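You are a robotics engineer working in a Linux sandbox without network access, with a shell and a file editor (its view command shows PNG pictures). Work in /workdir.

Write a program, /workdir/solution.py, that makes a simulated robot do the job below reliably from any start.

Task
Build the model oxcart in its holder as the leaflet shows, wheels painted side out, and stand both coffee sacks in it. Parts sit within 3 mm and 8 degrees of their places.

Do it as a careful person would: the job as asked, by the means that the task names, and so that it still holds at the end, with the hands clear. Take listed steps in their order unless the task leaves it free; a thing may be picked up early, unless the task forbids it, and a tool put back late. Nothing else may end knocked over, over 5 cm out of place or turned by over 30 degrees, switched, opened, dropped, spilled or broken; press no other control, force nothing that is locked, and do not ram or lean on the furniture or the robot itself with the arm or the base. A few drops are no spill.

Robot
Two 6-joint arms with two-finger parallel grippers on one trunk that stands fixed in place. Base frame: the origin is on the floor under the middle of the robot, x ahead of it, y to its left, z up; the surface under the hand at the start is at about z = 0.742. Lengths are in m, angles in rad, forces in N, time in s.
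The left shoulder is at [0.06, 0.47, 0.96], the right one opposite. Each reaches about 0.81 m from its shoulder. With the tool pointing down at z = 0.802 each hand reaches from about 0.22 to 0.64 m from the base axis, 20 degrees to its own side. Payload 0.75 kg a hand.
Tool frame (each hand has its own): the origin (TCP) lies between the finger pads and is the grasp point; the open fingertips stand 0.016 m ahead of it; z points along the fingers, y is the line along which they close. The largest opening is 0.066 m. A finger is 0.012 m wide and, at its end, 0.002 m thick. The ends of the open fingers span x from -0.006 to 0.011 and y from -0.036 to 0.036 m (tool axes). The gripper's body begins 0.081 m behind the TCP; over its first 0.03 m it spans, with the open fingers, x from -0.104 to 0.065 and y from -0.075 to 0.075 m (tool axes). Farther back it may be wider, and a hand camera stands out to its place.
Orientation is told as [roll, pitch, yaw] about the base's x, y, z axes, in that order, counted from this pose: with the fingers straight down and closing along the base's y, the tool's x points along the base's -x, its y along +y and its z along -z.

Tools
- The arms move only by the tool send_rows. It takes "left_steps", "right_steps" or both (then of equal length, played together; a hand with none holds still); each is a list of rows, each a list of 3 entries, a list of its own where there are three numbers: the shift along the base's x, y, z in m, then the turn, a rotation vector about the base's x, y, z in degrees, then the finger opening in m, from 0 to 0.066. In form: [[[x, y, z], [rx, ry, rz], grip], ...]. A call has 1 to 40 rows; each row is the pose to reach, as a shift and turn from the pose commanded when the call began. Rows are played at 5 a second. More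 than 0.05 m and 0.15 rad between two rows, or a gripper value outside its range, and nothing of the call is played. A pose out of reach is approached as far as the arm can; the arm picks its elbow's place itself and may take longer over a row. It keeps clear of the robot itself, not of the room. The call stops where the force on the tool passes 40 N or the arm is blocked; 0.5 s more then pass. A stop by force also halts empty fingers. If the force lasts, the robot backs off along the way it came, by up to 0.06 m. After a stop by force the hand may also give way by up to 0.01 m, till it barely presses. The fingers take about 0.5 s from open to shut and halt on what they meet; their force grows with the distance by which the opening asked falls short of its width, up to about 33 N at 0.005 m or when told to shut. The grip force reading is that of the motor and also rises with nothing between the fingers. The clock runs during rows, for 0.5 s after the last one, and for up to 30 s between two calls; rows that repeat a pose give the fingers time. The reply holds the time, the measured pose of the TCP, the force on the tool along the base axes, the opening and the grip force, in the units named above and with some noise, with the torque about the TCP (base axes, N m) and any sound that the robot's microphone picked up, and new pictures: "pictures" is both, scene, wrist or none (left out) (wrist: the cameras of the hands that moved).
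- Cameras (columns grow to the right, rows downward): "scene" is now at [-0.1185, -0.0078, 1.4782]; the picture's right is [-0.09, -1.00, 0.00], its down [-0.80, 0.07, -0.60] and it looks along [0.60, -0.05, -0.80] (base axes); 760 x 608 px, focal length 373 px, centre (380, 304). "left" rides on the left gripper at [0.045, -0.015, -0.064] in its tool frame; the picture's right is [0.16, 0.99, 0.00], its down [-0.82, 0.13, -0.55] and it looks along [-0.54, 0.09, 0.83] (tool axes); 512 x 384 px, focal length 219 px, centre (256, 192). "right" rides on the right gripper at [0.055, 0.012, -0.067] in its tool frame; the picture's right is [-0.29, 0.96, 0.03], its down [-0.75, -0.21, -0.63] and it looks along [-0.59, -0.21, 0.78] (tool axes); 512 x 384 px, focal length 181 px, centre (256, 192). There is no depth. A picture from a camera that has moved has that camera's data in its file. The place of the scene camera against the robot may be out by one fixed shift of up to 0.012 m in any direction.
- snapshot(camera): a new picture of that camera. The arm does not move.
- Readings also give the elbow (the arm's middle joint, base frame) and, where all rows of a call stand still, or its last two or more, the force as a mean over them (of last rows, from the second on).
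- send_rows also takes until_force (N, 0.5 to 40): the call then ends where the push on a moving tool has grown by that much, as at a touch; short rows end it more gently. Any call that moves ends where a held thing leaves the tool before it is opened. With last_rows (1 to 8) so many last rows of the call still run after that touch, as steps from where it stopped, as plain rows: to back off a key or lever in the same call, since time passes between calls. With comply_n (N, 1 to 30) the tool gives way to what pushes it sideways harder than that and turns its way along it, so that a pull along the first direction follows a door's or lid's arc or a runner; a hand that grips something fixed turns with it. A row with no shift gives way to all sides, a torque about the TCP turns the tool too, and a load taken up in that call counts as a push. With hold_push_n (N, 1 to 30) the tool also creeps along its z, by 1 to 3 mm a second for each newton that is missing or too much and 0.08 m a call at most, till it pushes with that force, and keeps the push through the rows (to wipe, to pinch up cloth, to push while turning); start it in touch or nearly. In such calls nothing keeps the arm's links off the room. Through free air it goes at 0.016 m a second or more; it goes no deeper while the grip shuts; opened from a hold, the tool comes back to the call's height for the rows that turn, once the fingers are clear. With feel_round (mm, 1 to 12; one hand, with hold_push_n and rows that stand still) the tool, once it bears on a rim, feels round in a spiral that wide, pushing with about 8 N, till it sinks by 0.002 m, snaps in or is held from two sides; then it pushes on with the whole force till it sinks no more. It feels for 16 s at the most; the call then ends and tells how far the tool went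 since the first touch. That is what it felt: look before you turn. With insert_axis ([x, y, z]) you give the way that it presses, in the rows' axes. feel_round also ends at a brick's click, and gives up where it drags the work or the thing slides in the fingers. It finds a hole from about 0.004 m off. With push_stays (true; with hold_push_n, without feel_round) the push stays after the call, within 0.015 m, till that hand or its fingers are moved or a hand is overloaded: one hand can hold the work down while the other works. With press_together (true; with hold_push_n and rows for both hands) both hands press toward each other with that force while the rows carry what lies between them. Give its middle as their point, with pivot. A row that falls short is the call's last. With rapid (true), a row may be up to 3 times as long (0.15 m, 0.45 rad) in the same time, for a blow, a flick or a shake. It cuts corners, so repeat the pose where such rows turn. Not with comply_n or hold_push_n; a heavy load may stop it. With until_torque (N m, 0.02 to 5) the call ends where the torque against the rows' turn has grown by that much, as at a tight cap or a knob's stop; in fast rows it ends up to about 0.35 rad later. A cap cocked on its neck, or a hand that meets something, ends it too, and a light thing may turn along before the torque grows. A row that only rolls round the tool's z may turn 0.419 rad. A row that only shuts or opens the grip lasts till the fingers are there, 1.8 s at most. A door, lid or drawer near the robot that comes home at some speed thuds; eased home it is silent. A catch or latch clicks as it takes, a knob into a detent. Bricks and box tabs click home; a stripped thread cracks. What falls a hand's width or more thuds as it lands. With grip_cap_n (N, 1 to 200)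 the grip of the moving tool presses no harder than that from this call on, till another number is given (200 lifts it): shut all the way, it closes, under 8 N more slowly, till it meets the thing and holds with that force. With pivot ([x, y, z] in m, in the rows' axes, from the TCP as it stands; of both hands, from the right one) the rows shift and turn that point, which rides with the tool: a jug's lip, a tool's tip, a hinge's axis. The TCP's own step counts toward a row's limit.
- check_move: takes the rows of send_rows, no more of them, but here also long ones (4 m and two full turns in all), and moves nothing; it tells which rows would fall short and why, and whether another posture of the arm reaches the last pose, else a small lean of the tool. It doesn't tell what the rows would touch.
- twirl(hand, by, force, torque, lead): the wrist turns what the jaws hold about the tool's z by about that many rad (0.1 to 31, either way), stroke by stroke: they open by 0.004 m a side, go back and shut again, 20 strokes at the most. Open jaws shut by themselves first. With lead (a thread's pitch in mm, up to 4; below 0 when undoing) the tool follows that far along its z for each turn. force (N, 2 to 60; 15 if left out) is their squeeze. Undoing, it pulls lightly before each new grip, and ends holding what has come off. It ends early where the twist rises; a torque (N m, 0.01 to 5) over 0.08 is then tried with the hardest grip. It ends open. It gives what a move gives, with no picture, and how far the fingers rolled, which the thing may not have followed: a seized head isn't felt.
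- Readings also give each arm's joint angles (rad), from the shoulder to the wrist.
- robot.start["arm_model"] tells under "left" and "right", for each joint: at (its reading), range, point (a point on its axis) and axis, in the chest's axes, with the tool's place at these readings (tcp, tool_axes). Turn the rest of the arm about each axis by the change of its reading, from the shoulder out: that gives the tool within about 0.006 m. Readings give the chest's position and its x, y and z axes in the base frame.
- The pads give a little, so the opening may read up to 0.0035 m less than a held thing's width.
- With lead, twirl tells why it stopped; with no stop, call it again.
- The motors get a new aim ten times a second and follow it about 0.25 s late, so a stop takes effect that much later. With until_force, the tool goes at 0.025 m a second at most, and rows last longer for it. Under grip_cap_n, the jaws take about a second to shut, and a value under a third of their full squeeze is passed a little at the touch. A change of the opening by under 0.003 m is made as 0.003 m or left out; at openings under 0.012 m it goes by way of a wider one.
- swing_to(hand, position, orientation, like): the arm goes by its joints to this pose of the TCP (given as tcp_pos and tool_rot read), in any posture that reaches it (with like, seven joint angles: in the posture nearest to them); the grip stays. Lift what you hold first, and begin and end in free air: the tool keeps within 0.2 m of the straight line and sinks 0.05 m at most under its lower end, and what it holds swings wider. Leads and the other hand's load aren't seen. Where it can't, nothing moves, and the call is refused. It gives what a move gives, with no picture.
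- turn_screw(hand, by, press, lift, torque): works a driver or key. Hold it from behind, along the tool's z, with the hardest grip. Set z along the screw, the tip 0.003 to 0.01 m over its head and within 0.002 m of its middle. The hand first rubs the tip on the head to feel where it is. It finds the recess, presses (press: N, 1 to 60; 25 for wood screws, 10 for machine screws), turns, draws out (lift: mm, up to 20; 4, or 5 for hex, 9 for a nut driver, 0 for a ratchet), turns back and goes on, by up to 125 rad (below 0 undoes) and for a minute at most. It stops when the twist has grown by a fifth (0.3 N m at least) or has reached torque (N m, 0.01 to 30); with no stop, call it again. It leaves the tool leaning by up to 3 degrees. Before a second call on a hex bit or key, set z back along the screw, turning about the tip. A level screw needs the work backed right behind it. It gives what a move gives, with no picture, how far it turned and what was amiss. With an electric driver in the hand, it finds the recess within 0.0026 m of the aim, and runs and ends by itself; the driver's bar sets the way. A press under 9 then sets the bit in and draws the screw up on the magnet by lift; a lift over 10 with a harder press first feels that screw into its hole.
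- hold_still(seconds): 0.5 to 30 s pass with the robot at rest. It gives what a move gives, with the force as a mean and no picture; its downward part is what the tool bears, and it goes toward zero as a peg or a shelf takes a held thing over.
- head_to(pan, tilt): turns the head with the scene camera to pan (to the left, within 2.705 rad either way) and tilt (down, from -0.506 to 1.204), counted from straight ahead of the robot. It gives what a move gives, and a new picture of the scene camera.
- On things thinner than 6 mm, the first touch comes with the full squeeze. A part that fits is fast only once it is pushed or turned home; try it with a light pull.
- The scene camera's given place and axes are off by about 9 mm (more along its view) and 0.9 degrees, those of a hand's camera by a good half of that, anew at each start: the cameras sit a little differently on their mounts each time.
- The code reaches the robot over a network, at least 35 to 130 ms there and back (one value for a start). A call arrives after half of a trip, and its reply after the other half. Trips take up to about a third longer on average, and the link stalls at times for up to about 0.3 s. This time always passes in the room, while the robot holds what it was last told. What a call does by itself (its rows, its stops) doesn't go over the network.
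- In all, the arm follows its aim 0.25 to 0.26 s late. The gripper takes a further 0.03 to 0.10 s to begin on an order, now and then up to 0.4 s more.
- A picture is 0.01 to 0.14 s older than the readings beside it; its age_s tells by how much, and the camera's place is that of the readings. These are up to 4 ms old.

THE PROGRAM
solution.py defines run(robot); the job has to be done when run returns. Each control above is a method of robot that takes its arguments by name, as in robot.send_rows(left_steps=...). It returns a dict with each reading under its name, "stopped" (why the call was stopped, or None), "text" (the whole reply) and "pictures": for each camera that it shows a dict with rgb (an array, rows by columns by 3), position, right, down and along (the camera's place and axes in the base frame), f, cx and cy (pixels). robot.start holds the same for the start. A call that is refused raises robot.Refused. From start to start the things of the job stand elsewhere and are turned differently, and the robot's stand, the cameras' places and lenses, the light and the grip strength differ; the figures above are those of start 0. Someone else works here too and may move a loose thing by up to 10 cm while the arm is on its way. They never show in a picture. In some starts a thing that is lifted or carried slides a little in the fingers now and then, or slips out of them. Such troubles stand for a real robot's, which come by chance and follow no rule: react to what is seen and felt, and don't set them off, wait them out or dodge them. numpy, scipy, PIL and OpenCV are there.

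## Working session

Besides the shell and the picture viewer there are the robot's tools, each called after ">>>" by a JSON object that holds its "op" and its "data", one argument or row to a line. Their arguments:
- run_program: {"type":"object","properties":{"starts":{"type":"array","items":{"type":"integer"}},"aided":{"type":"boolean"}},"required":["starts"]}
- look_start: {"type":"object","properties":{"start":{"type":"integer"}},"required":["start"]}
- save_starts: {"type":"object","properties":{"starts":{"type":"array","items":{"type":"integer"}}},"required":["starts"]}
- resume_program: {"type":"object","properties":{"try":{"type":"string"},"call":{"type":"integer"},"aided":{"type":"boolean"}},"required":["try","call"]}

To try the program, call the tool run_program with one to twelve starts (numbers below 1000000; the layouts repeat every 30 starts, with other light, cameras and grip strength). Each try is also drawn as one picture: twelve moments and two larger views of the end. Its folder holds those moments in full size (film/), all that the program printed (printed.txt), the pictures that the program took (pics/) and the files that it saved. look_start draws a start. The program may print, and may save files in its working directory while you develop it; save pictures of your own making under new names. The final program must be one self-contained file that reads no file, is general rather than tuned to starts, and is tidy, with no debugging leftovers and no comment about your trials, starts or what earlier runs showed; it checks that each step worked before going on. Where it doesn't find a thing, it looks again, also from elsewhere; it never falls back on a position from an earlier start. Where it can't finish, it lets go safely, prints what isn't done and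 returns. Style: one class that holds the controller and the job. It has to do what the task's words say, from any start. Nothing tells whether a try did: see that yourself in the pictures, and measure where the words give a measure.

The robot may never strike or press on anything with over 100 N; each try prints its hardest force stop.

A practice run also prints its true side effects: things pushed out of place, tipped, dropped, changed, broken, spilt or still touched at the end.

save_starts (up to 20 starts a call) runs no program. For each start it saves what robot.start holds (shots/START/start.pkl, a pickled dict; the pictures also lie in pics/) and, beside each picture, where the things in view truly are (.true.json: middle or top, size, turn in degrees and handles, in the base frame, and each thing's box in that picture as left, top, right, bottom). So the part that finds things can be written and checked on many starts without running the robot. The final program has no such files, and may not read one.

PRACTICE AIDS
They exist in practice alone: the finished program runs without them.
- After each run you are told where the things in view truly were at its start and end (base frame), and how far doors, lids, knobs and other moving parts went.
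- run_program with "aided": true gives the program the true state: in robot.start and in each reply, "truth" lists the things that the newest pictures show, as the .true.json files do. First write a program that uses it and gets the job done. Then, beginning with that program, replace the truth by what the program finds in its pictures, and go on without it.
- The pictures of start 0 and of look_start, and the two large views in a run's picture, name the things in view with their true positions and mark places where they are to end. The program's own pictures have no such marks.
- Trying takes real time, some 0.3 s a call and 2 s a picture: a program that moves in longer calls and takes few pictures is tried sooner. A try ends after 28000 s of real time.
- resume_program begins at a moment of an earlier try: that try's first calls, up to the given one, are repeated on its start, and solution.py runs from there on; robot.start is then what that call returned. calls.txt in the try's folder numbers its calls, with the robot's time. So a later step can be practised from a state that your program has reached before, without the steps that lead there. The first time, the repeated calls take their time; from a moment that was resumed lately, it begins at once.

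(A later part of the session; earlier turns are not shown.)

```bash
cd /workdir && cat src/75_act.py
```

```text
    # ------------------------------------------------------------ handling parts

    @staticmethod
    def matched(kind, frame, reference):
        """The pose that looks like frame and is turned most like the reference."""
        between = frame[:3, :3].T @ reference[:3, :3]
        angle = np.arctan2(between[1, 0] - between[0, 1], between[0, 0] + between[1, 1])
        return frame @ pose(rz(angle if SYMMETRY[kind] > 4 else angle - wrap(angle, 2 * np.pi / SYMMETRY[kind])))

    def offset(self, body, target):
        """How far in mm the body's leading end is before its place and beside its way, and its turn in degrees."""
        frame = self.where(body)
        wanted = self.matched(body.kind, self.goal_frame(target), frame)
        miss = (apply(frame, target.tip * self.mm) - apply(wanted, target.tip * self.mm)) @ self.cart.pose[:3, :3] / self.mm
        return miss @ target.way, norm(np.cross(miss, target.way)), norm(twist_between(wanted, frame)[3:]) / DEG

    def has_grip(self, arm):
        return max(arm.width - 0.007, 0.0006) < arm.gap < arm.width + 0.004

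    def detach(self, arm):
        body = arm.held
        body.pose, body.holder, arm.held = self.where(body), None, None

    def withdraw(self, arm, shifts):
        tool = self.tool(arm)
        self.glide(arm, *(shift(way) @ tool for way in shifts), pace=0.008, free=False)

    def pick(self, body, step):
        """Takes the body from where it lies or from the other hand, looking at it on the way in."""
        arm, giver, views = step.arm, body.holder, []
        grip = inverse(step.frame) @ step.tool

        def wanted(share):
            return shift(share * step.empty[0]) @ self.matched(body.kind, self.where(body), step.frame) @ grip

        if not giver:
            self.make_way(arm)
        self.set_grip(arm, step.opening)
        self.travel(arm, joints_for(arm.side, shift(step.empty[0]) @ step.tool))
        for share in (0.45, 0, 0):
            views += [self.snap(side) for side in (SIDES if giver else [arm.side])]
            if not self.look(body, views, HELD if giver else LYING):
                body.known = bool(giver)
                raise Trouble(f"the {body.kind} isn't where it was")
            if norm((self.tool(arm) - wanted(share)) @ [*FINGER_TIPS, 1]) > 1.3 * MM:
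                self.reach(arm, wanted(share), 1.2 + 4 * share)
        arm.width = step.width
        self.set_grip(arm, 0)
        if not self.has_grip(arm):
            self.set_grip(arm, step.opening)
            self.withdraw(arm, step.empty)
            raise Trouble(f"the fingers missed the {body.kind}")
        planned = inverse(wanted(0)) @ self.where(body)
        slip = twist_between(planned, inverse(self.tool(arm)) @ self.where(body)) * [1, 0, 1, 0, 1, 0]
        body.pose, body.holder, body.stocked, arm.held = nudged(planned, slip), arm, None, body
        if giver:
            giver.held = None
            self.set_grip(giver, giver.width + 0.01)
            self.withdraw(giver, [-0.04 * self.tool(giver)[:3, 2]])
        else:
            self.withdraw(arm, step.loaded)
            body.entered = None
        self.find_in_hand(body, [self.snap(side) for side in (SIDES if giver else [arm.side])])

    def find_in_hand(self, body, views):
        """Finds how the body sits in the fingers, which may have squared it up or let it pivot."""
        first, results = body.pose, []
        swings = [np.zeros(3)] + [share * np.arccos(abs(axis[1])) * unit(np.cross(axis * axis[1], Y))
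                                  for axis in first[:3, :3].T if 0.4 < abs(axis[1]) < 0.99 for share in (0.5, 1)]
        for pivots in ((0,), (-15, 15, -30, 30, -50, 50, -70, 70)):
            for pivot, swing in itertools.product(pivots, swings):
                body.pose = pose(ry(pivot * DEG) @ turn(swing), FINGER_TIPS) @ shift(-FINGER_TIPS) @ first
                results += self.fit(views, [(body, JUST_TAKEN)])
            best = max(results, key=lambda result: result.backing - 1.5 / np.sqrt(result.count + 1))
            if best.score > 0.8:
                break
        body.pose = best.frame if best.score > 0.5 else first
        self.look(body, views, HELD)

    def drag(self, body, step):
        """Draws a body over the table with the shut fingertips."""
        arm, views = step.arm, []
        self.make_way(arm)
        for turned in (-30, 30):
            self.peer(arm, self.middle(body), turned, 35, 0.18, subjects=[body, self.cart])
            views.append(self.snap(arm.side))
        if not self.look(body, views, LYING):
            body.known = False
            raise Trouble(f"the {body.kind} isn't where it was")
        arm.width = 0.0
        self.set_grip(arm, 0)
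        self.travel(arm, joints_for(arm.side, shift(step.empty[-1]) @ step.tool))
        self.look(body, views + [self.snap(arm.side)], LYING)
        tool = shift((body.pose - step.frame)[:3, 3]) @ step.tool
        self.reach(arm, shift(step.empty[0]) @ tool)
        self.glide(arm, tool, shift(step.stroke) @ tool, pace=0.003, free=False)
        for other in self.bodies:
            if other is body or other.stocked is body:
                other.pose = shift(step.stroke) @ other.pose
        self.withdraw(arm, step.empty)
        self.seek(body)

    def hand_over(self, body, step):
        giver = body.holder
        self.make_way(giver)
        self.travel(giver, joints_for(giver.side, step.frame @ inverse(body.pose), strict=False))
        self.pick(body, step)

    def let_go(self, step):
        self.detach(step.arm)
        self.set_grip(step.arm, step.opening)
        self.withdraw(step.arm, step.empty)

    def lay_down(self, body, step):
        arm = step.arm
        self.make_way(arm)
        self.travel(arm, joints_for(arm.side, shift(step.loaded[-1]) @ step.tool))
        self.look(body, [self.snap(arm.side)], HELD)
        tool = self.matched(body.kind, step.frame, self.where(body)) @ inverse(body.pose)
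        self.glide(arm, *(shift(way) @ tool for way in [*step.loaded[-2::-1], 0.007 * UP]))
        self.glide(arm, shift(-0.003 * UP) @ tool, pace=0.003, free=False)
        self.let_go(step)

    def guided(self, target, guides):
        """The shift and turn of the way into a place that follow from how its guides stand."""
        mouth = self.goal_frame(target, target.depth)
        nominal, actual = [mouth[:3, 3]], [mouth[:3, 3]]
        if guides:
            frames = [self.matched(guide.kind, self.goal_frame(guide.home), guide.pose) for guide in guides]
            tops = [guide.shape.solids[0][0][:, 2].max() * self.mm * Z for guide in guides]
            nominal = [apply(frame, top) for frame, top in zip(frames, tops)]
            actual = [apply(guide.pose, top) for guide, top in zip(guides, tops)]
        return np.r_[np.mean(actual, axis=0) - np.mean(nominal, axis=0),
                     0, 0, wrap(bearing(actual[-1] - actual[0]) - bearing(nominal[-1] - nominal[0]))]

    def fit_in(self, body, step):
        """Puts the held body into its place leg by leg while the other hand's camera watches."""
        arm, target, watcher = step.arm, step.target, self.arms[OTHER[step.arm.side]]
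        guides, views = [self.part_at(LEAFLET[number]) for number in target.guides], []

        def wanted(height, dither=np.zeros(3)):
            frame = self.matched(body.kind, self.goal_frame(target, height), step.tool @ body.pose) @ shift(dither)
            return nudged(frame, self.guided(target, guides) * np.clip(2.4 * height / target.depth - 1.2, 0, 1)) @ inverse(body.pose)

        def watch(turned):
            self.peer(watcher, mouth, turned, 55, 0.14, avoid=avoid, margin=15, subjects=[body, self.cart, *guides])

        def check():
            if not self.look(body, views + [self.snap(side) for side in SIDES], JUST_TAKEN if views else HELD, guides):
                raise Trouble(f"the {body.kind} doesn't show in the hand")
            views.clear()

        def advance(height, leeway):
            last, level = height <= step.drop, not target.way[2]
            for push in (2, 5, 9) if last and not step.drop else (0,):
                self.glide(arm, wanted(height - push), pace=0.004, free=False)
                if self.offset(body, target)[0] < height + (0.8 if level else 2.5):
                    break
            return has_come(height, leeway)

        def has_come(height, leeway):
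            if self.offset(body, target)[0] < height + 4:
                check()
            before, beside, _ = self.offset(body, target)
            return before < height + 3.5 and beside < leeway

        self.make_way(arm)
        self.travel(arm, joints_for(arm.side, shift(step.loaded[-1]) @ step.tool))
        mouth = apply(self.goal_frame(target, target.depth + 1), target.tip * self.mm)
        avoid = [solid for way in (0, step.loaded[-1], step.empty[-1])
                 for solid in arm_solids(arm.side, joints_for(arm.side, shift(way) @ step.tool), step.opening)]
        avoid.append(self.solid(body))
        entry, hover = target.depth - max(6, target.depth / 4.5), target.depth + 6
        for attempt in range(16):
            if attempt % 4 == 0:
                watch(self.rng.normal(-20, 3 * attempt))
                views.append(self.snap(watcher.side))
                watch(self.rng.normal(45, 3 * attempt))
                check()
            self.glide(arm, wanted(hover), free=hover > target.depth)
            check()
            dither = self.rng.normal(size=3) * [1, 1, 0] * np.clip(0.2 * (attempt - 1), 0, 1.1) * MM
            self.glide(arm, wanted(hover - 3, dither), wanted(max(min(entry, hover - 9), step.drop), dither), pace=0.003, free=False)
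            if not has_come(entry, 2.5):
                hover = target.depth + 6
                self.glide(arm, wanted(target.depth + 3), shift(step.loaded[-1]) @ wanted(step.drop), free=False)
            elif advance(step.drop, target.leeway + 0.1 * attempt):
                break
            else:
                hover = self.offset(body, target)[0] + 5
        else:
            raise Trouble(f"the {body.kind} doesn't go in")
        body.entered = target
        self.let_go(step)
        if step.drop:
            body.pose = self.matched(body.kind, self.goal_frame(target), body.pose)
        if not self.inspect(body, [self.snap(side) for side in SIDES]):
            raise Trouble(f"the {body.kind} isn't in its place")

    def inspect(self, body, views):
        """Checks that the body sits in the place that it has entered; in doubt, again from all round."""
        for limit in (2.0, 2.6):
            body.known = self.look(body, self.best_views(views or self.views_of(self.middle(body), 0.15, [body, self.cart]), body),
                                   LET_GO)
            before, beside, turned = self.offset(body, body.entered)
            body.home = body.entered if body.known and np.hypot(before, beside) < limit and turned < 2.8 * limit else None
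            if body.home:
                return True
            views = None
        return False

    def put_away(self, body):
        """Sets a held body down on a free spot as it happens to sit in the fingers."""
        arm, obstacles = body.holder, self.scenery()
        for spot, lean, heading in itertools.product(self.free_spots(body), (0, 30), range(0, 360, 45)):
            tool = pose(aim(heading * DEG, lean * DEG), spot)
            lowest = min(apply(matrix, shape.corners)[:, 2].min()
                         for shape, matrix in fingers_at(tool, arm.gap + 0.01) + [self.solid(body, tool @ body.pose)])
            tool[2, 3] = self.table - lowest
            if self.way_out(arm.side, tool, arm.gap + 0.01, obstacles, [[0.05 * UP]], 0)[0]:
                self.make_way(arm)
                self.travel(arm, joints_for(arm.side, shift(0.05 * UP) @ tool))
                self.glide(arm, tool, pace=0.004, free=False)
                body.known = False
                return self.let_go(Record(arm=arm, opening=arm.gap + 0.01, empty=[0.05 * UP]))
        raise Trouble(f"nowhere to put the {body.kind}")
```

```bash
cd /workdir && cat src/80_work.py src/90_run.py
```

```text
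    # ------------------------------------------------------------ the job

    def recover(self, trouble, step):
        """After a step has gone wrong: backs out of it and finds out what the hands still hold, and how."""
        for arm in self.arms.values():
            if arm.held:
                self.set_grip(arm, 0)
                if arm.gap < 0.001:
                    arm.held.known = False
                    self.detach(arm)
        if step:
            arm, ways = step.arm, step.loaded if step.arm.held and hasattr(step, "loaded") else step.empty
            gone = (self.tool(arm) - step.tool)[:3, 3]
            if gone @ unit(ways[0]) < norm(ways[0]) and norm(gone) < 0.1:
                self.withdraw(arm, np.array(ways) - (gone @ unit(ways[0])) * unit(ways[0]))
        for arm in self.arms.values():
            if arm.held:
                arm.width = arm.gap + 0.001
                self.find_in_hand(arm.held, [self.snap(arm.side)])

    def next_step(self, body, target, aside):
        """The next step toward the target, and the body that it handles."""
        try:
            return body, self.plan(body, target, aside)[0]
        except Trouble:
            if body.holder:
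                self.put_away(body)
                raise
            other = self.hindrance(body, target)
            if other and other.kind in SEATS:
                return other, self.plan_drag(other, self.strokes_aside(other))
            if other or not (body.entered or body.stocked):
                return other or body, self.plan_drag(other or body, self.strokes_into_the_open(other or body))
            raise

    def bring(self, body, target, aside=False):
        """Takes the body to its place, or only aside, one checked step at a time; stops at the third trouble."""
        troubles = 0
        for _ in range(16):
            step = None
            try:
                for arm in self.arms.values():
                    if arm.held and arm.held is not body:
                        self.put_away(arm.held)
                if not body.known:
                    self.seek(body)
                handled, step = self.next_step(body, target, aside)
                step.action(handled, step)
                if body.home or aside and step.action == self.lay_down:
                    return True
            except (Trouble, self.robot.Refused) as trouble:
                with contextlib.suppress(Trouble, self.robot.Refused):
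                    self.recover(trouble, step)
                troubles += 1
                if troubles == 3:
                    break
        return False

    def prepare(self):
        for arm in self.arms.values():
            self.park(arm)
        self.reset_aims()
        self.take_stock(self.calibrate())

    def clear_the_site(self):
        """Finds what is still missing, and moves the parts aside that the growing cart would shut in."""
        for body in self.bodies:
            if not body.known:
                with contextlib.suppress(Trouble):
                    self.seek(body)
        for body in self.bodies:
            if body.kind in ("pin", "collar", "yoke", "sack") and body.known and not body.home and self.will_be_shut_in(body):
                target = next(target for target in LEAFLET if target.kind == body.kind)
                if not self.bring(body, target, aside=True):
                    self.bring(body, target, aside=True)

    def review(self, bodies):
        """Looks the fitted bodies over; those that have come out, or stand off and are free, are to be done again."""
        views = self.views_of(apply(self.cart.pose, [-0.04, 0, 0]), 0.22)
        for body in bodies:
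            with contextlib.suppress(Trouble):
                if not self.inspect(body, views) and body.known and body.kind in ("wheel", "collar", "post", "yoke"):
                    print(f"A {body.kind} seems to stand a little off its place.")
                    body.home = body.entered

    def undone(self):
        return [target for target in LEAFLET if not self.part_at(target)]

    def build(self):
        """Does the leaflet's steps in their order."""
        setbacks = []
        while self.undone() and len(setbacks) < 14:
            target = self.undone()[0]
            body = self.choose_part(target)
            if self.bring(body, target):
                if self.undone():
                    continue
                self.review([self.part_at(other) for other in LEAFLET])
            else:
                body.setbacks += 1
                if not body.holder:
                    with contextlib.suppress(Trouble):
                        self.seek(body)
                elif target.guides:
                    self.review([self.part_at(LEAFLET[number]) for number in target.guides])
            setbacks.append(target)
            if sum(other is target for other in setbacks) == 5:
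                break

    def finish(self):
        """Lets go of what is held, draws the hands clear and tells what isn't done."""
        for arm in self.arms.values():
            with contextlib.suppress(Trouble, self.robot.Refused):
                if arm.held:
                    self.put_away(arm.held)
        for arm in self.arms.values():
            with contextlib.suppress(Trouble, self.robot.Refused):
                self.make_way(arm)
        print("Not done: " + ", ".join(target.kind for target in self.undone()) if self.undone() else "The oxcart is built.")

    def work(self):
        try:
            self.prepare()
            self.clear_the_site()
            self.build()
        except (Trouble, self.robot.Refused) as trouble:
            print(f"Stopped: {trouble}.")
        finally:
            self.finish()


def run(robot):
    OxcartBuilder(robot).work()
```

```bash
cd /workdir && cat src/10_geom.py src/20_solids.py src/25_models.py
```

```text
"""Builds the model oxcart with two soft arms, guided by model-based vision."""
import contextlib
import itertools
from types import SimpleNamespace as Record

import cv2
import numpy as np
from scipy.spatial import ConvexHull

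MM = 0.001
DEG = np.pi / 180
UP = np.array([0.0, 0.0, 1.0])


# ---------------------------------------------------------------- poses

def dot(a, b):
    return np.einsum("...i,...i->...", a, b)


def norm(vector):
    return np.sqrt(dot(vector, vector))


def grey(colours):
    return (colours[..., :1] + colours[..., 1:2] + colours[..., 2:]) / 3


def turn(vector):
    return cv2.Rodrigues(np.array(vector, float))[0]


def turn_vector(rotation):
    r = rotation
    skew = 0.5 * np.array([r[2, 1] - r[1, 2], r[0, 2] - r[2, 0], r[1, 0] - r[0, 1]])
    sine, cosine = norm(skew), 0.5 * (r[0, 0] + r[1, 1] + r[2, 2] - 1)
    if sine < 1e-6:
        return skew if cosine > 0 else cv2.Rodrigues(r[:3, :3].copy())[0].ravel()
    return skew * np.arctan2(sine, cosine) / sine


def rx(angle):
    return turn([angle, 0, 0])


def ry(angle):
    return turn([0, angle, 0])


def rz(angle):
    return turn([0, 0, angle])


def pose(rotation=None, place=(0, 0, 0)):
    result = np.eye(4)
    if rotation is not None:
        result[:3, :3] = rotation
    result[:3, 3] = place
    return result


def shift(vector):
    return pose(place=vector)


def inverse(frame):
    back = frame[:3, :3].T
    return pose(back, -back @ frame[:3, 3])


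def nudged(frame, twist):
    """The frame shifted by twist[:3] and turned about its own origin by twist[3:]."""
    return pose(turn(twist[3:]) @ frame[:3, :3], frame[:3, 3] + twist[:3])


def twist_between(start, end):
    return np.r_[end[:3, 3] - start[:3, 3], turn_vector(end[:3, :3] @ start[:3, :3].T)]


def apply(frame, points):
    return np.asarray(points, float) @ frame[:3, :3].T + frame[:3, 3]


def unit(vector):
    return vector / (norm(vector)[..., None] + 1e-12)


def wrap(angle, period=2 * np.pi):
    return (angle + period / 2) % period - period / 2


def bearing(vector):
    return np.arctan2(vector[1], vector[0])


def angle_between(a, b):
    return np.arccos(np.clip(unit(a) @ unit(b), -1, 1))


def aim(heading, lean, roll=0.0):
    """Tool axes with the fingers leaning from straight down toward a heading."""
    return rz(heading) @ ry(np.pi - lean) @ rz(roll)


# ---------------------------------------------------------------- shapes (in mm)

def ring(radius, z=0.0, count=24, x=0.0, y=0.0):
    a = (np.arange(count) + 0.5) * 2 * np.pi / count
    return np.c_[x + radius * np.cos(a), y + radius * np.sin(a), np.full(count, z)]


def box(xs, ys, zs):
    spans = [(-s, s) if np.isscalar(s) else s for s in (xs, ys, zs)]
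    return np.array(list(itertools.product(*spans)), float)


def lathe(profile, count=24):
    return np.vstack([ring(radius, z, count) for radius, z in profile])


def slab(outline, half):
    return np.array([(x, y, z) for x, z in outline for y in (-half, half)], float)


def hull(points):
    """The bounding planes of a convex solid, and its edges with their two face normals."""
    mesh = ConvexHull(points)
    planes, edges = mesh.equations, []
    for face, neighbours in enumerate(mesh.neighbors):
        for corner, other in enumerate(neighbours):
            if other > face and planes[face, :3] @ planes[other, :3] < 0.99999:
                a, b = points[np.delete(mesh.simplices[face], corner)]
                edges.append((a, b, planes[face, :3], planes[other, :3]))
    return np.unique(planes.round(5), axis=0), edges


def make_shape(solids, marks=(), spacing=1.0):
    """A model made of painted convex solids and of outlines drawn on their faces.

    A mark is (outline, face normal, paint inside, paint around), counter-clockwise about the normal.
    """
    hulls = [hull(points) for points, _ in solids]
    rows = []

    def sample(a, b, first, second, outward, kind, paint, owner, around="plain"):
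        length = norm(b - a)
        count = max(1, round(length / spacing))
        shared = np.r_[(b - a) / length, first, second, outward, length / count, kind, PAINTS.index(paint), owner,
                       PAINTS.index(around)]
        rows.append(np.c_[a + np.outer((np.arange(count) + 0.5) / count, b - a), np.tile(shared, (count, 1))])

    for owner, ((_, paint), (_, edges)) in enumerate(zip(solids, hulls)):
        for a, b, first, second in edges:
            kind = CREASE if first @ second < 0.6 and paint != "black" else SMOOTH
            sample(a, b, first, second, unit(first + second), kind, paint, owner)
    for outline, normal, paint, around in marks:
        for a, b in zip(outline, np.roll(outline, -1, axis=0)):
            sample(a, b, normal, normal, unit(np.cross(b - a, normal)), MARK, paint, -1, around)
    rows = np.vstack(rows)
    planes = np.vstack([h[0] for h in hulls])
    firsts = np.cumsum([0] + [len(h[0]) for h in hulls[:-1]])
    outside = np.maximum.reduceat(rows[:, :3] @ planes[:, :3].T + planes[:, 3], firsts, axis=1)
    owner = rows[:, 18].astype(int)
    outside[np.arange(len(rows)), owner] = 1
    rows = rows[(outside.min(axis=1) > 0.05) | (owner < 0)]
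    corners = np.vstack([points for points, _ in solids])
    middle = (corners.min(axis=0) + corners.max(axis=0)) / 2
    probes = np.vstack([corners, rows[:, :3]])
    probes = probes[np.unique((probes / (2 + spacing)).round(), axis=0, return_index=True)[1]]
    return Record(solids=solids, planes=planes, firsts=firsts, middle=middle, corners=corners,
                  half=corners.max(axis=0) - middle, probes=probes, core=solids[0][0].mean(axis=0),
                  radius=norm(corners - middle).max(), at=rows[:, :3], along=rows[:, 3:6],
                  first=rows[:, 6:9], second=rows[:, 9:12], outward=rows[:, 12:15], length=rows[:, 15],
                  kind=rows[:, 16].astype(int), paint=rows[:, 17].astype(int), around=rows[:, 19].astype(int),
                  rank=np.arange(len(rows)) * 0.6180339887 % 1)


def distance_to(shape, points):
    """A lower bound of the points' distance from the shape, negative inside."""
    reach = points @ shape.planes[:, :3].T + shape.planes[:, 3]
    return np.maximum.reduceat(reach, shape.firsts, axis=1).min(axis=1)


def clearance(movers, obstacles, far=20.0):
    """The least gap in mm between two lists of (shape, matrix from its mm to the base frame)."""
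    middles = np.array([apply(matrix, shape.middle) for shape, matrix in movers])
    radii = np.array([1.1 * shape.radius for shape, _ in movers])
    for other, other_matrix in obstacles:
        back = np.linalg.inv(other_matrix)
        apart = norm(np.maximum(np.abs(apply(back, middles) - other.middle) - other.half, 0)) - radii
        for index in np.flatnonzero(apart < far):
            shape, relative = movers[index][0], back @ movers[index][1]
            for solid, points in ((other, apply(relative, shape.probes)),
                                  (shape, apply(np.linalg.inv(relative), other.probes))):
                points = points[(np.abs(points - solid.middle) < solid.half + max(far, 0)).all(axis=1)]
                if len(points):
                    far = min(far, distance_to(solid, points).min())
    return far


def cast(shape, starts, ends, swell=0.0):
    """How far along each line it first meets the shape, from 0 to 1; 1 where it doesn't."""
    starts, rays = np.broadcast_arrays(np.float32(starts), np.float32(ends - starts))
    nearest = np.clip(dot(shape.middle - starts, rays) / dot(rays, rays), 0, 1)
    passing = np.flatnonzero(norm(starts + rays * nearest[:, None] - shape.middle) < shape.radius + swell)
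    result, planes = np.ones(len(rays)), np.float32(shape.planes.T)
    for first in range(0, len(passing), 2000):
        near = passing[first:first + 2000]
        slope = rays[near] @ planes[:3] + 1e-9
        crossing = (swell - starts[near] @ planes[:3] - planes[3]) / slope
        enter = np.maximum.reduceat(np.where(slope < 0, crossing, 0), shape.firsts, axis=1)
        leave = np.minimum.reduceat(np.where(slope > 0, crossing, 1), shape.firsts, axis=1)
        result[near] = np.where(enter < leave, enter, 1).min(axis=1)
    return result


def free_way(solids, starts, ends):
    """The same for lines in the base frame and a list of solids."""
    backs = [(shape, np.linalg.inv(matrix)) for shape, matrix in solids]
    return np.min([cast(shape, apply(back, starts), apply(back, ends)) for shape, back in backs], axis=0)


SMOOTH, CREASE, MARK = range(3)
COLOURS = {"plain": (120, 120, 120), "black": (35, 35, 33), "hole": (60, 30, 15), "orange": (205, 100, 25),
           "blue": (40, 65, 130), "yellow": (210, 165, 35), "red": (165, 45, 30), "brass": (140, 105, 25),
           "pale": (185, 135, 65), "brown": (105, 62, 45), "burlap": (135, 108, 58), "white": (210, 205, 190)}
PAINTS, PALETTE = list(COLOURS), np.array(list(COLOURS.values()), np.float32)


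def hole(outline, normal=UP):
    return outline, normal, "hole", "plain"


def cart_shape():
    axle = lathe([(4.3, -AXLE_TIP), (5.6, 3 - AXLE_TIP), (5.6, AXLE_TIP - 3), (4.3, AXLE_TIP)])
    solids = [(box(72, 50, (-13.7, 0)), "orange"), (box((-200.2, -50), 7, (-25.7, POLE_TOP)), "orange"),
              (box(10.9, SHOULDER_Y, (-34.5, -13.7)), "orange"), (axle @ rx(QUARTER) + [0, 0, AXLE_Z], "pale"),
              (box((-174.6, 64.4), 39.4, (-BED_HEIGHT, -77.8)), "brown"),
              (box((11.6, 49.8), 29.7, (-77.8, -13.7)), "brown"), (box((-49.8, -11.6), 29.7, (-77.8, -13.7)), "brown"),
              (box((-165, -145.6), 11.6, (-77.8, -25.7)), "brown")]
    marks = [hole(ring(6.36, 0, 4, x, y)) for x, y in SOCKETS] + [hole(ring(2.4, POLE_TOP, 12, POLE_HOLE))]
    for y in (-AXLE_HOLE, AXLE_HOLE):
        rim = ring(2.1, AXLE_Z, 12, 0, y)
        marks.append(hole(rim + np.outer(np.sqrt(5.6 ** 2 - rim[:, 0] ** 2), UP)))
    marks += [(ring(3.8, -77.5, 12, x, y), UP, "white", "brown") for x in (-69.9, -160.4) for y in (-27.9, 27.9)]
    return make_shape(solids, marks)


def wheel_shape():
    star = np.array([rz(k * np.pi / 16) @ [20 if k % 2 else 28, 0, 7.7] for k in range(32)])
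    kite = np.array([(52, 0, 7.7), (37.5, 5.9, 7.7), (28, 0, 7.7), (37.5, -5.9, 7.7)])
    return make_shape([(lathe([(12.9, 7.7), (12.9, 23.1)]), "blue"), (lathe([(55.7, 0), (55.7, 7.7)], 48), "black")],
                      [hole(ring(6.5, 23.1)), hole(ring(6.5)[::-1], -UP), (star, UP, "white", "blue")]
                      + [(kite @ rz(k * np.pi / 8), UP, "yellow", "brown") for k in range(16)])


def post_shape():
    rails = [np.vstack([box((a, 7.9), (b, c), (0, 50)), box((a + 1.1, 6.8), (b + 1.1, c - 1.1), (0, 51.2))])
             for a, b, c in ((3, -7.9, -2.85), (2.85, 2.85, 7.9))]
    return make_shape([(points, "blue") for points in (box((-7.9, 4.1), (-7.9, 4.1), (0, 55.2)), rails[0][:, [1, 0, 2]], *rails)]
                      + [(np.vstack([box(4.2, 4.2, (-10.3, 0)), box(3.3, 3.3, (-11.8, 0))]), "pale"),
                         (lathe([(2.6, 55.2), (4.3, 57.7), (5.05, 61.1), (1.9, 64.7)], 16) - [1.9, 1.9, 0], "yellow")])


def board_shape(half, rosettes):
    arch = [(half * u, 56.3 - 11.3 * u * u) for u in np.linspace(-1, 1, 9)]
    return make_shape([(slab([(-half, 0), (half, 0)] + arch, 2.4), "orange")],
                      [(ring(8.2, 2.4, 16, x, 22.8) @ face.T, face[:, 2], "blue", "orange")
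                       for x in rosettes for face in (rx(QUARTER), rz(np.pi) @ rx(QUARTER))])


def yoke_shape():
    wing = ([(9.4, 0), (17.7, 0), (22.9, 7), (22.9, 19.6), (13.2, 15.6), (8.3, 6.9), (8.3, 3)],
            [(22.9, 7), (35.2, 10), (35.2, 21.6), (22.9, 19.6)], [(35.2, 10), (47.1, 7), (50.4, 17.9), (35.2, 21.6)],
            [(47.1, 7), (52.4, 0), (61.8, 0), (66.2, 12), (62, 21.6), (50.4, 17.9)])
    return make_shape([(box(13.2, 7.9, (6.9, 15.6)), "red")]
                      + [(slab(outline, 7.7) * [k, 1, 1], "red") for outline in wing for k in (-1, 1)],
                      [hole(ring(2.4, 15.6, 12))])


QUARTER = np.pi / 2
BED_HEIGHT, AXLE_Z, AXLE_TIP, AXLE_HOLE, SHOULDER_Y, POLE_TOP, POLE_HOLE = 84.1, -25.5, 104.1, 94.6, 53.6, -14.0, -182.3
SOCKETS = [(-60.1, -38.05), (60.1, -38.05), (60.1, 38.05), (-60.1, 38.05)]
SEATS = {"block": [("post", (x, 0, 25.6)) for x in (-75, -25, 25, 75)],
         "rack": [(kind, (0, y, 8.3)) for kind, y in zip(("side board", "end board") * 2, (-60, -20, 20, 60))]}
WEDGE = np.array([(8.4, 0, 17), (-1.3, 0, 16.6), (8.4, 1.7, 17), (-1.3, 1.7, 16.6),
                  (19, 4.7, -35.6), (19, 24.6, -35.6), (-24.5, 6.2, -47.8), (-24.5, 26, -47.8)])
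SHAPES = {
    "cart": cart_shape(), "wheel": wheel_shape(), "post": post_shape(), "yoke": yoke_shape(),
    "side board": board_shape(55.2, (-25.2, 25.2)), "end board": board_shape(33.2, (0,)),
    "collar": make_shape([(lathe([(10.9, 0), (10.9, 8.2)]), "yellow")], [hole(ring(6.5, 8.2)), hole(ring(6.5)[::-1], -UP)]),
    "pin": make_shape([(lathe([(5.7, 0), (5.7, 10.9), (3.4, 14)]), "red"),
                       (lathe([(0.9, -19.8), (1.65, -16.5), (1.65, 0)], 16), "brass")]),
    "sack": make_shape([(lathe([(17, 0), (21.7, 7.5), (21.6, 41), (15.6, 51.3), (7.3, 61)]), "burlap"),
                        (lathe([(7.3, 61), (10.8, 68.3)]), "burlap")]),
    "block": make_shape([(box(100, (-85, 25), (0, 25.6)), "plain")], [hole(ring(2.5, 25.6, 12, x, -60)) for x in (-50, 0, 50)]),
    "rack": make_shape([(box(45, 85, (0, 18.9)), "plain")]),
    "leaflet": make_shape([(slab([(0, 3), (0, 0), (150, 260), (149, 261)], 210), "white")], spacing=3),
    "base plate": make_shape([(box((-100, 176), 620, (790, 838)), "black")], spacing=15),
    "finger tip": make_shape([(WEDGE, "black")]),
    "finger": make_shape([(WEDGE, "black"), (slab([(18, -34), (27, -42), (27, -52), (20, -75), (-18, -75), (-26, -48)], 12)
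                                             + [0, 17, 0], "black")], spacing=2),
    "palm": make_shape([(box(18, 76, (-99, -76)), "black"), (box((0, 66), 20, (-86, -81)), "black"),
                        (box(30, 30, (-225, -97)), "black"),
                        (slab([(-105, -95), (-116, -128), (-70, -150), (0, -150), (0, -128)], 21), "black")], spacing=5),
    "forearm": make_shape([(lathe([(42, -35), (36, 320)], 8), "black")], spacing=10),
    "upper arm": make_shape([(slab([(-50, -220), (50, -220), (95, 335), (-30, 335)], 60), "black")], spacing=20),
}
ROUGH = {"wheel": make_shape(SHAPES["wheel"].solids),
         "post": make_shape([(box(7.9, 7.9, (0, 55)), "blue"), (lathe([(3, 55), (5, 61.4), (1.9, 64.7)], 16), "yellow")])}
```

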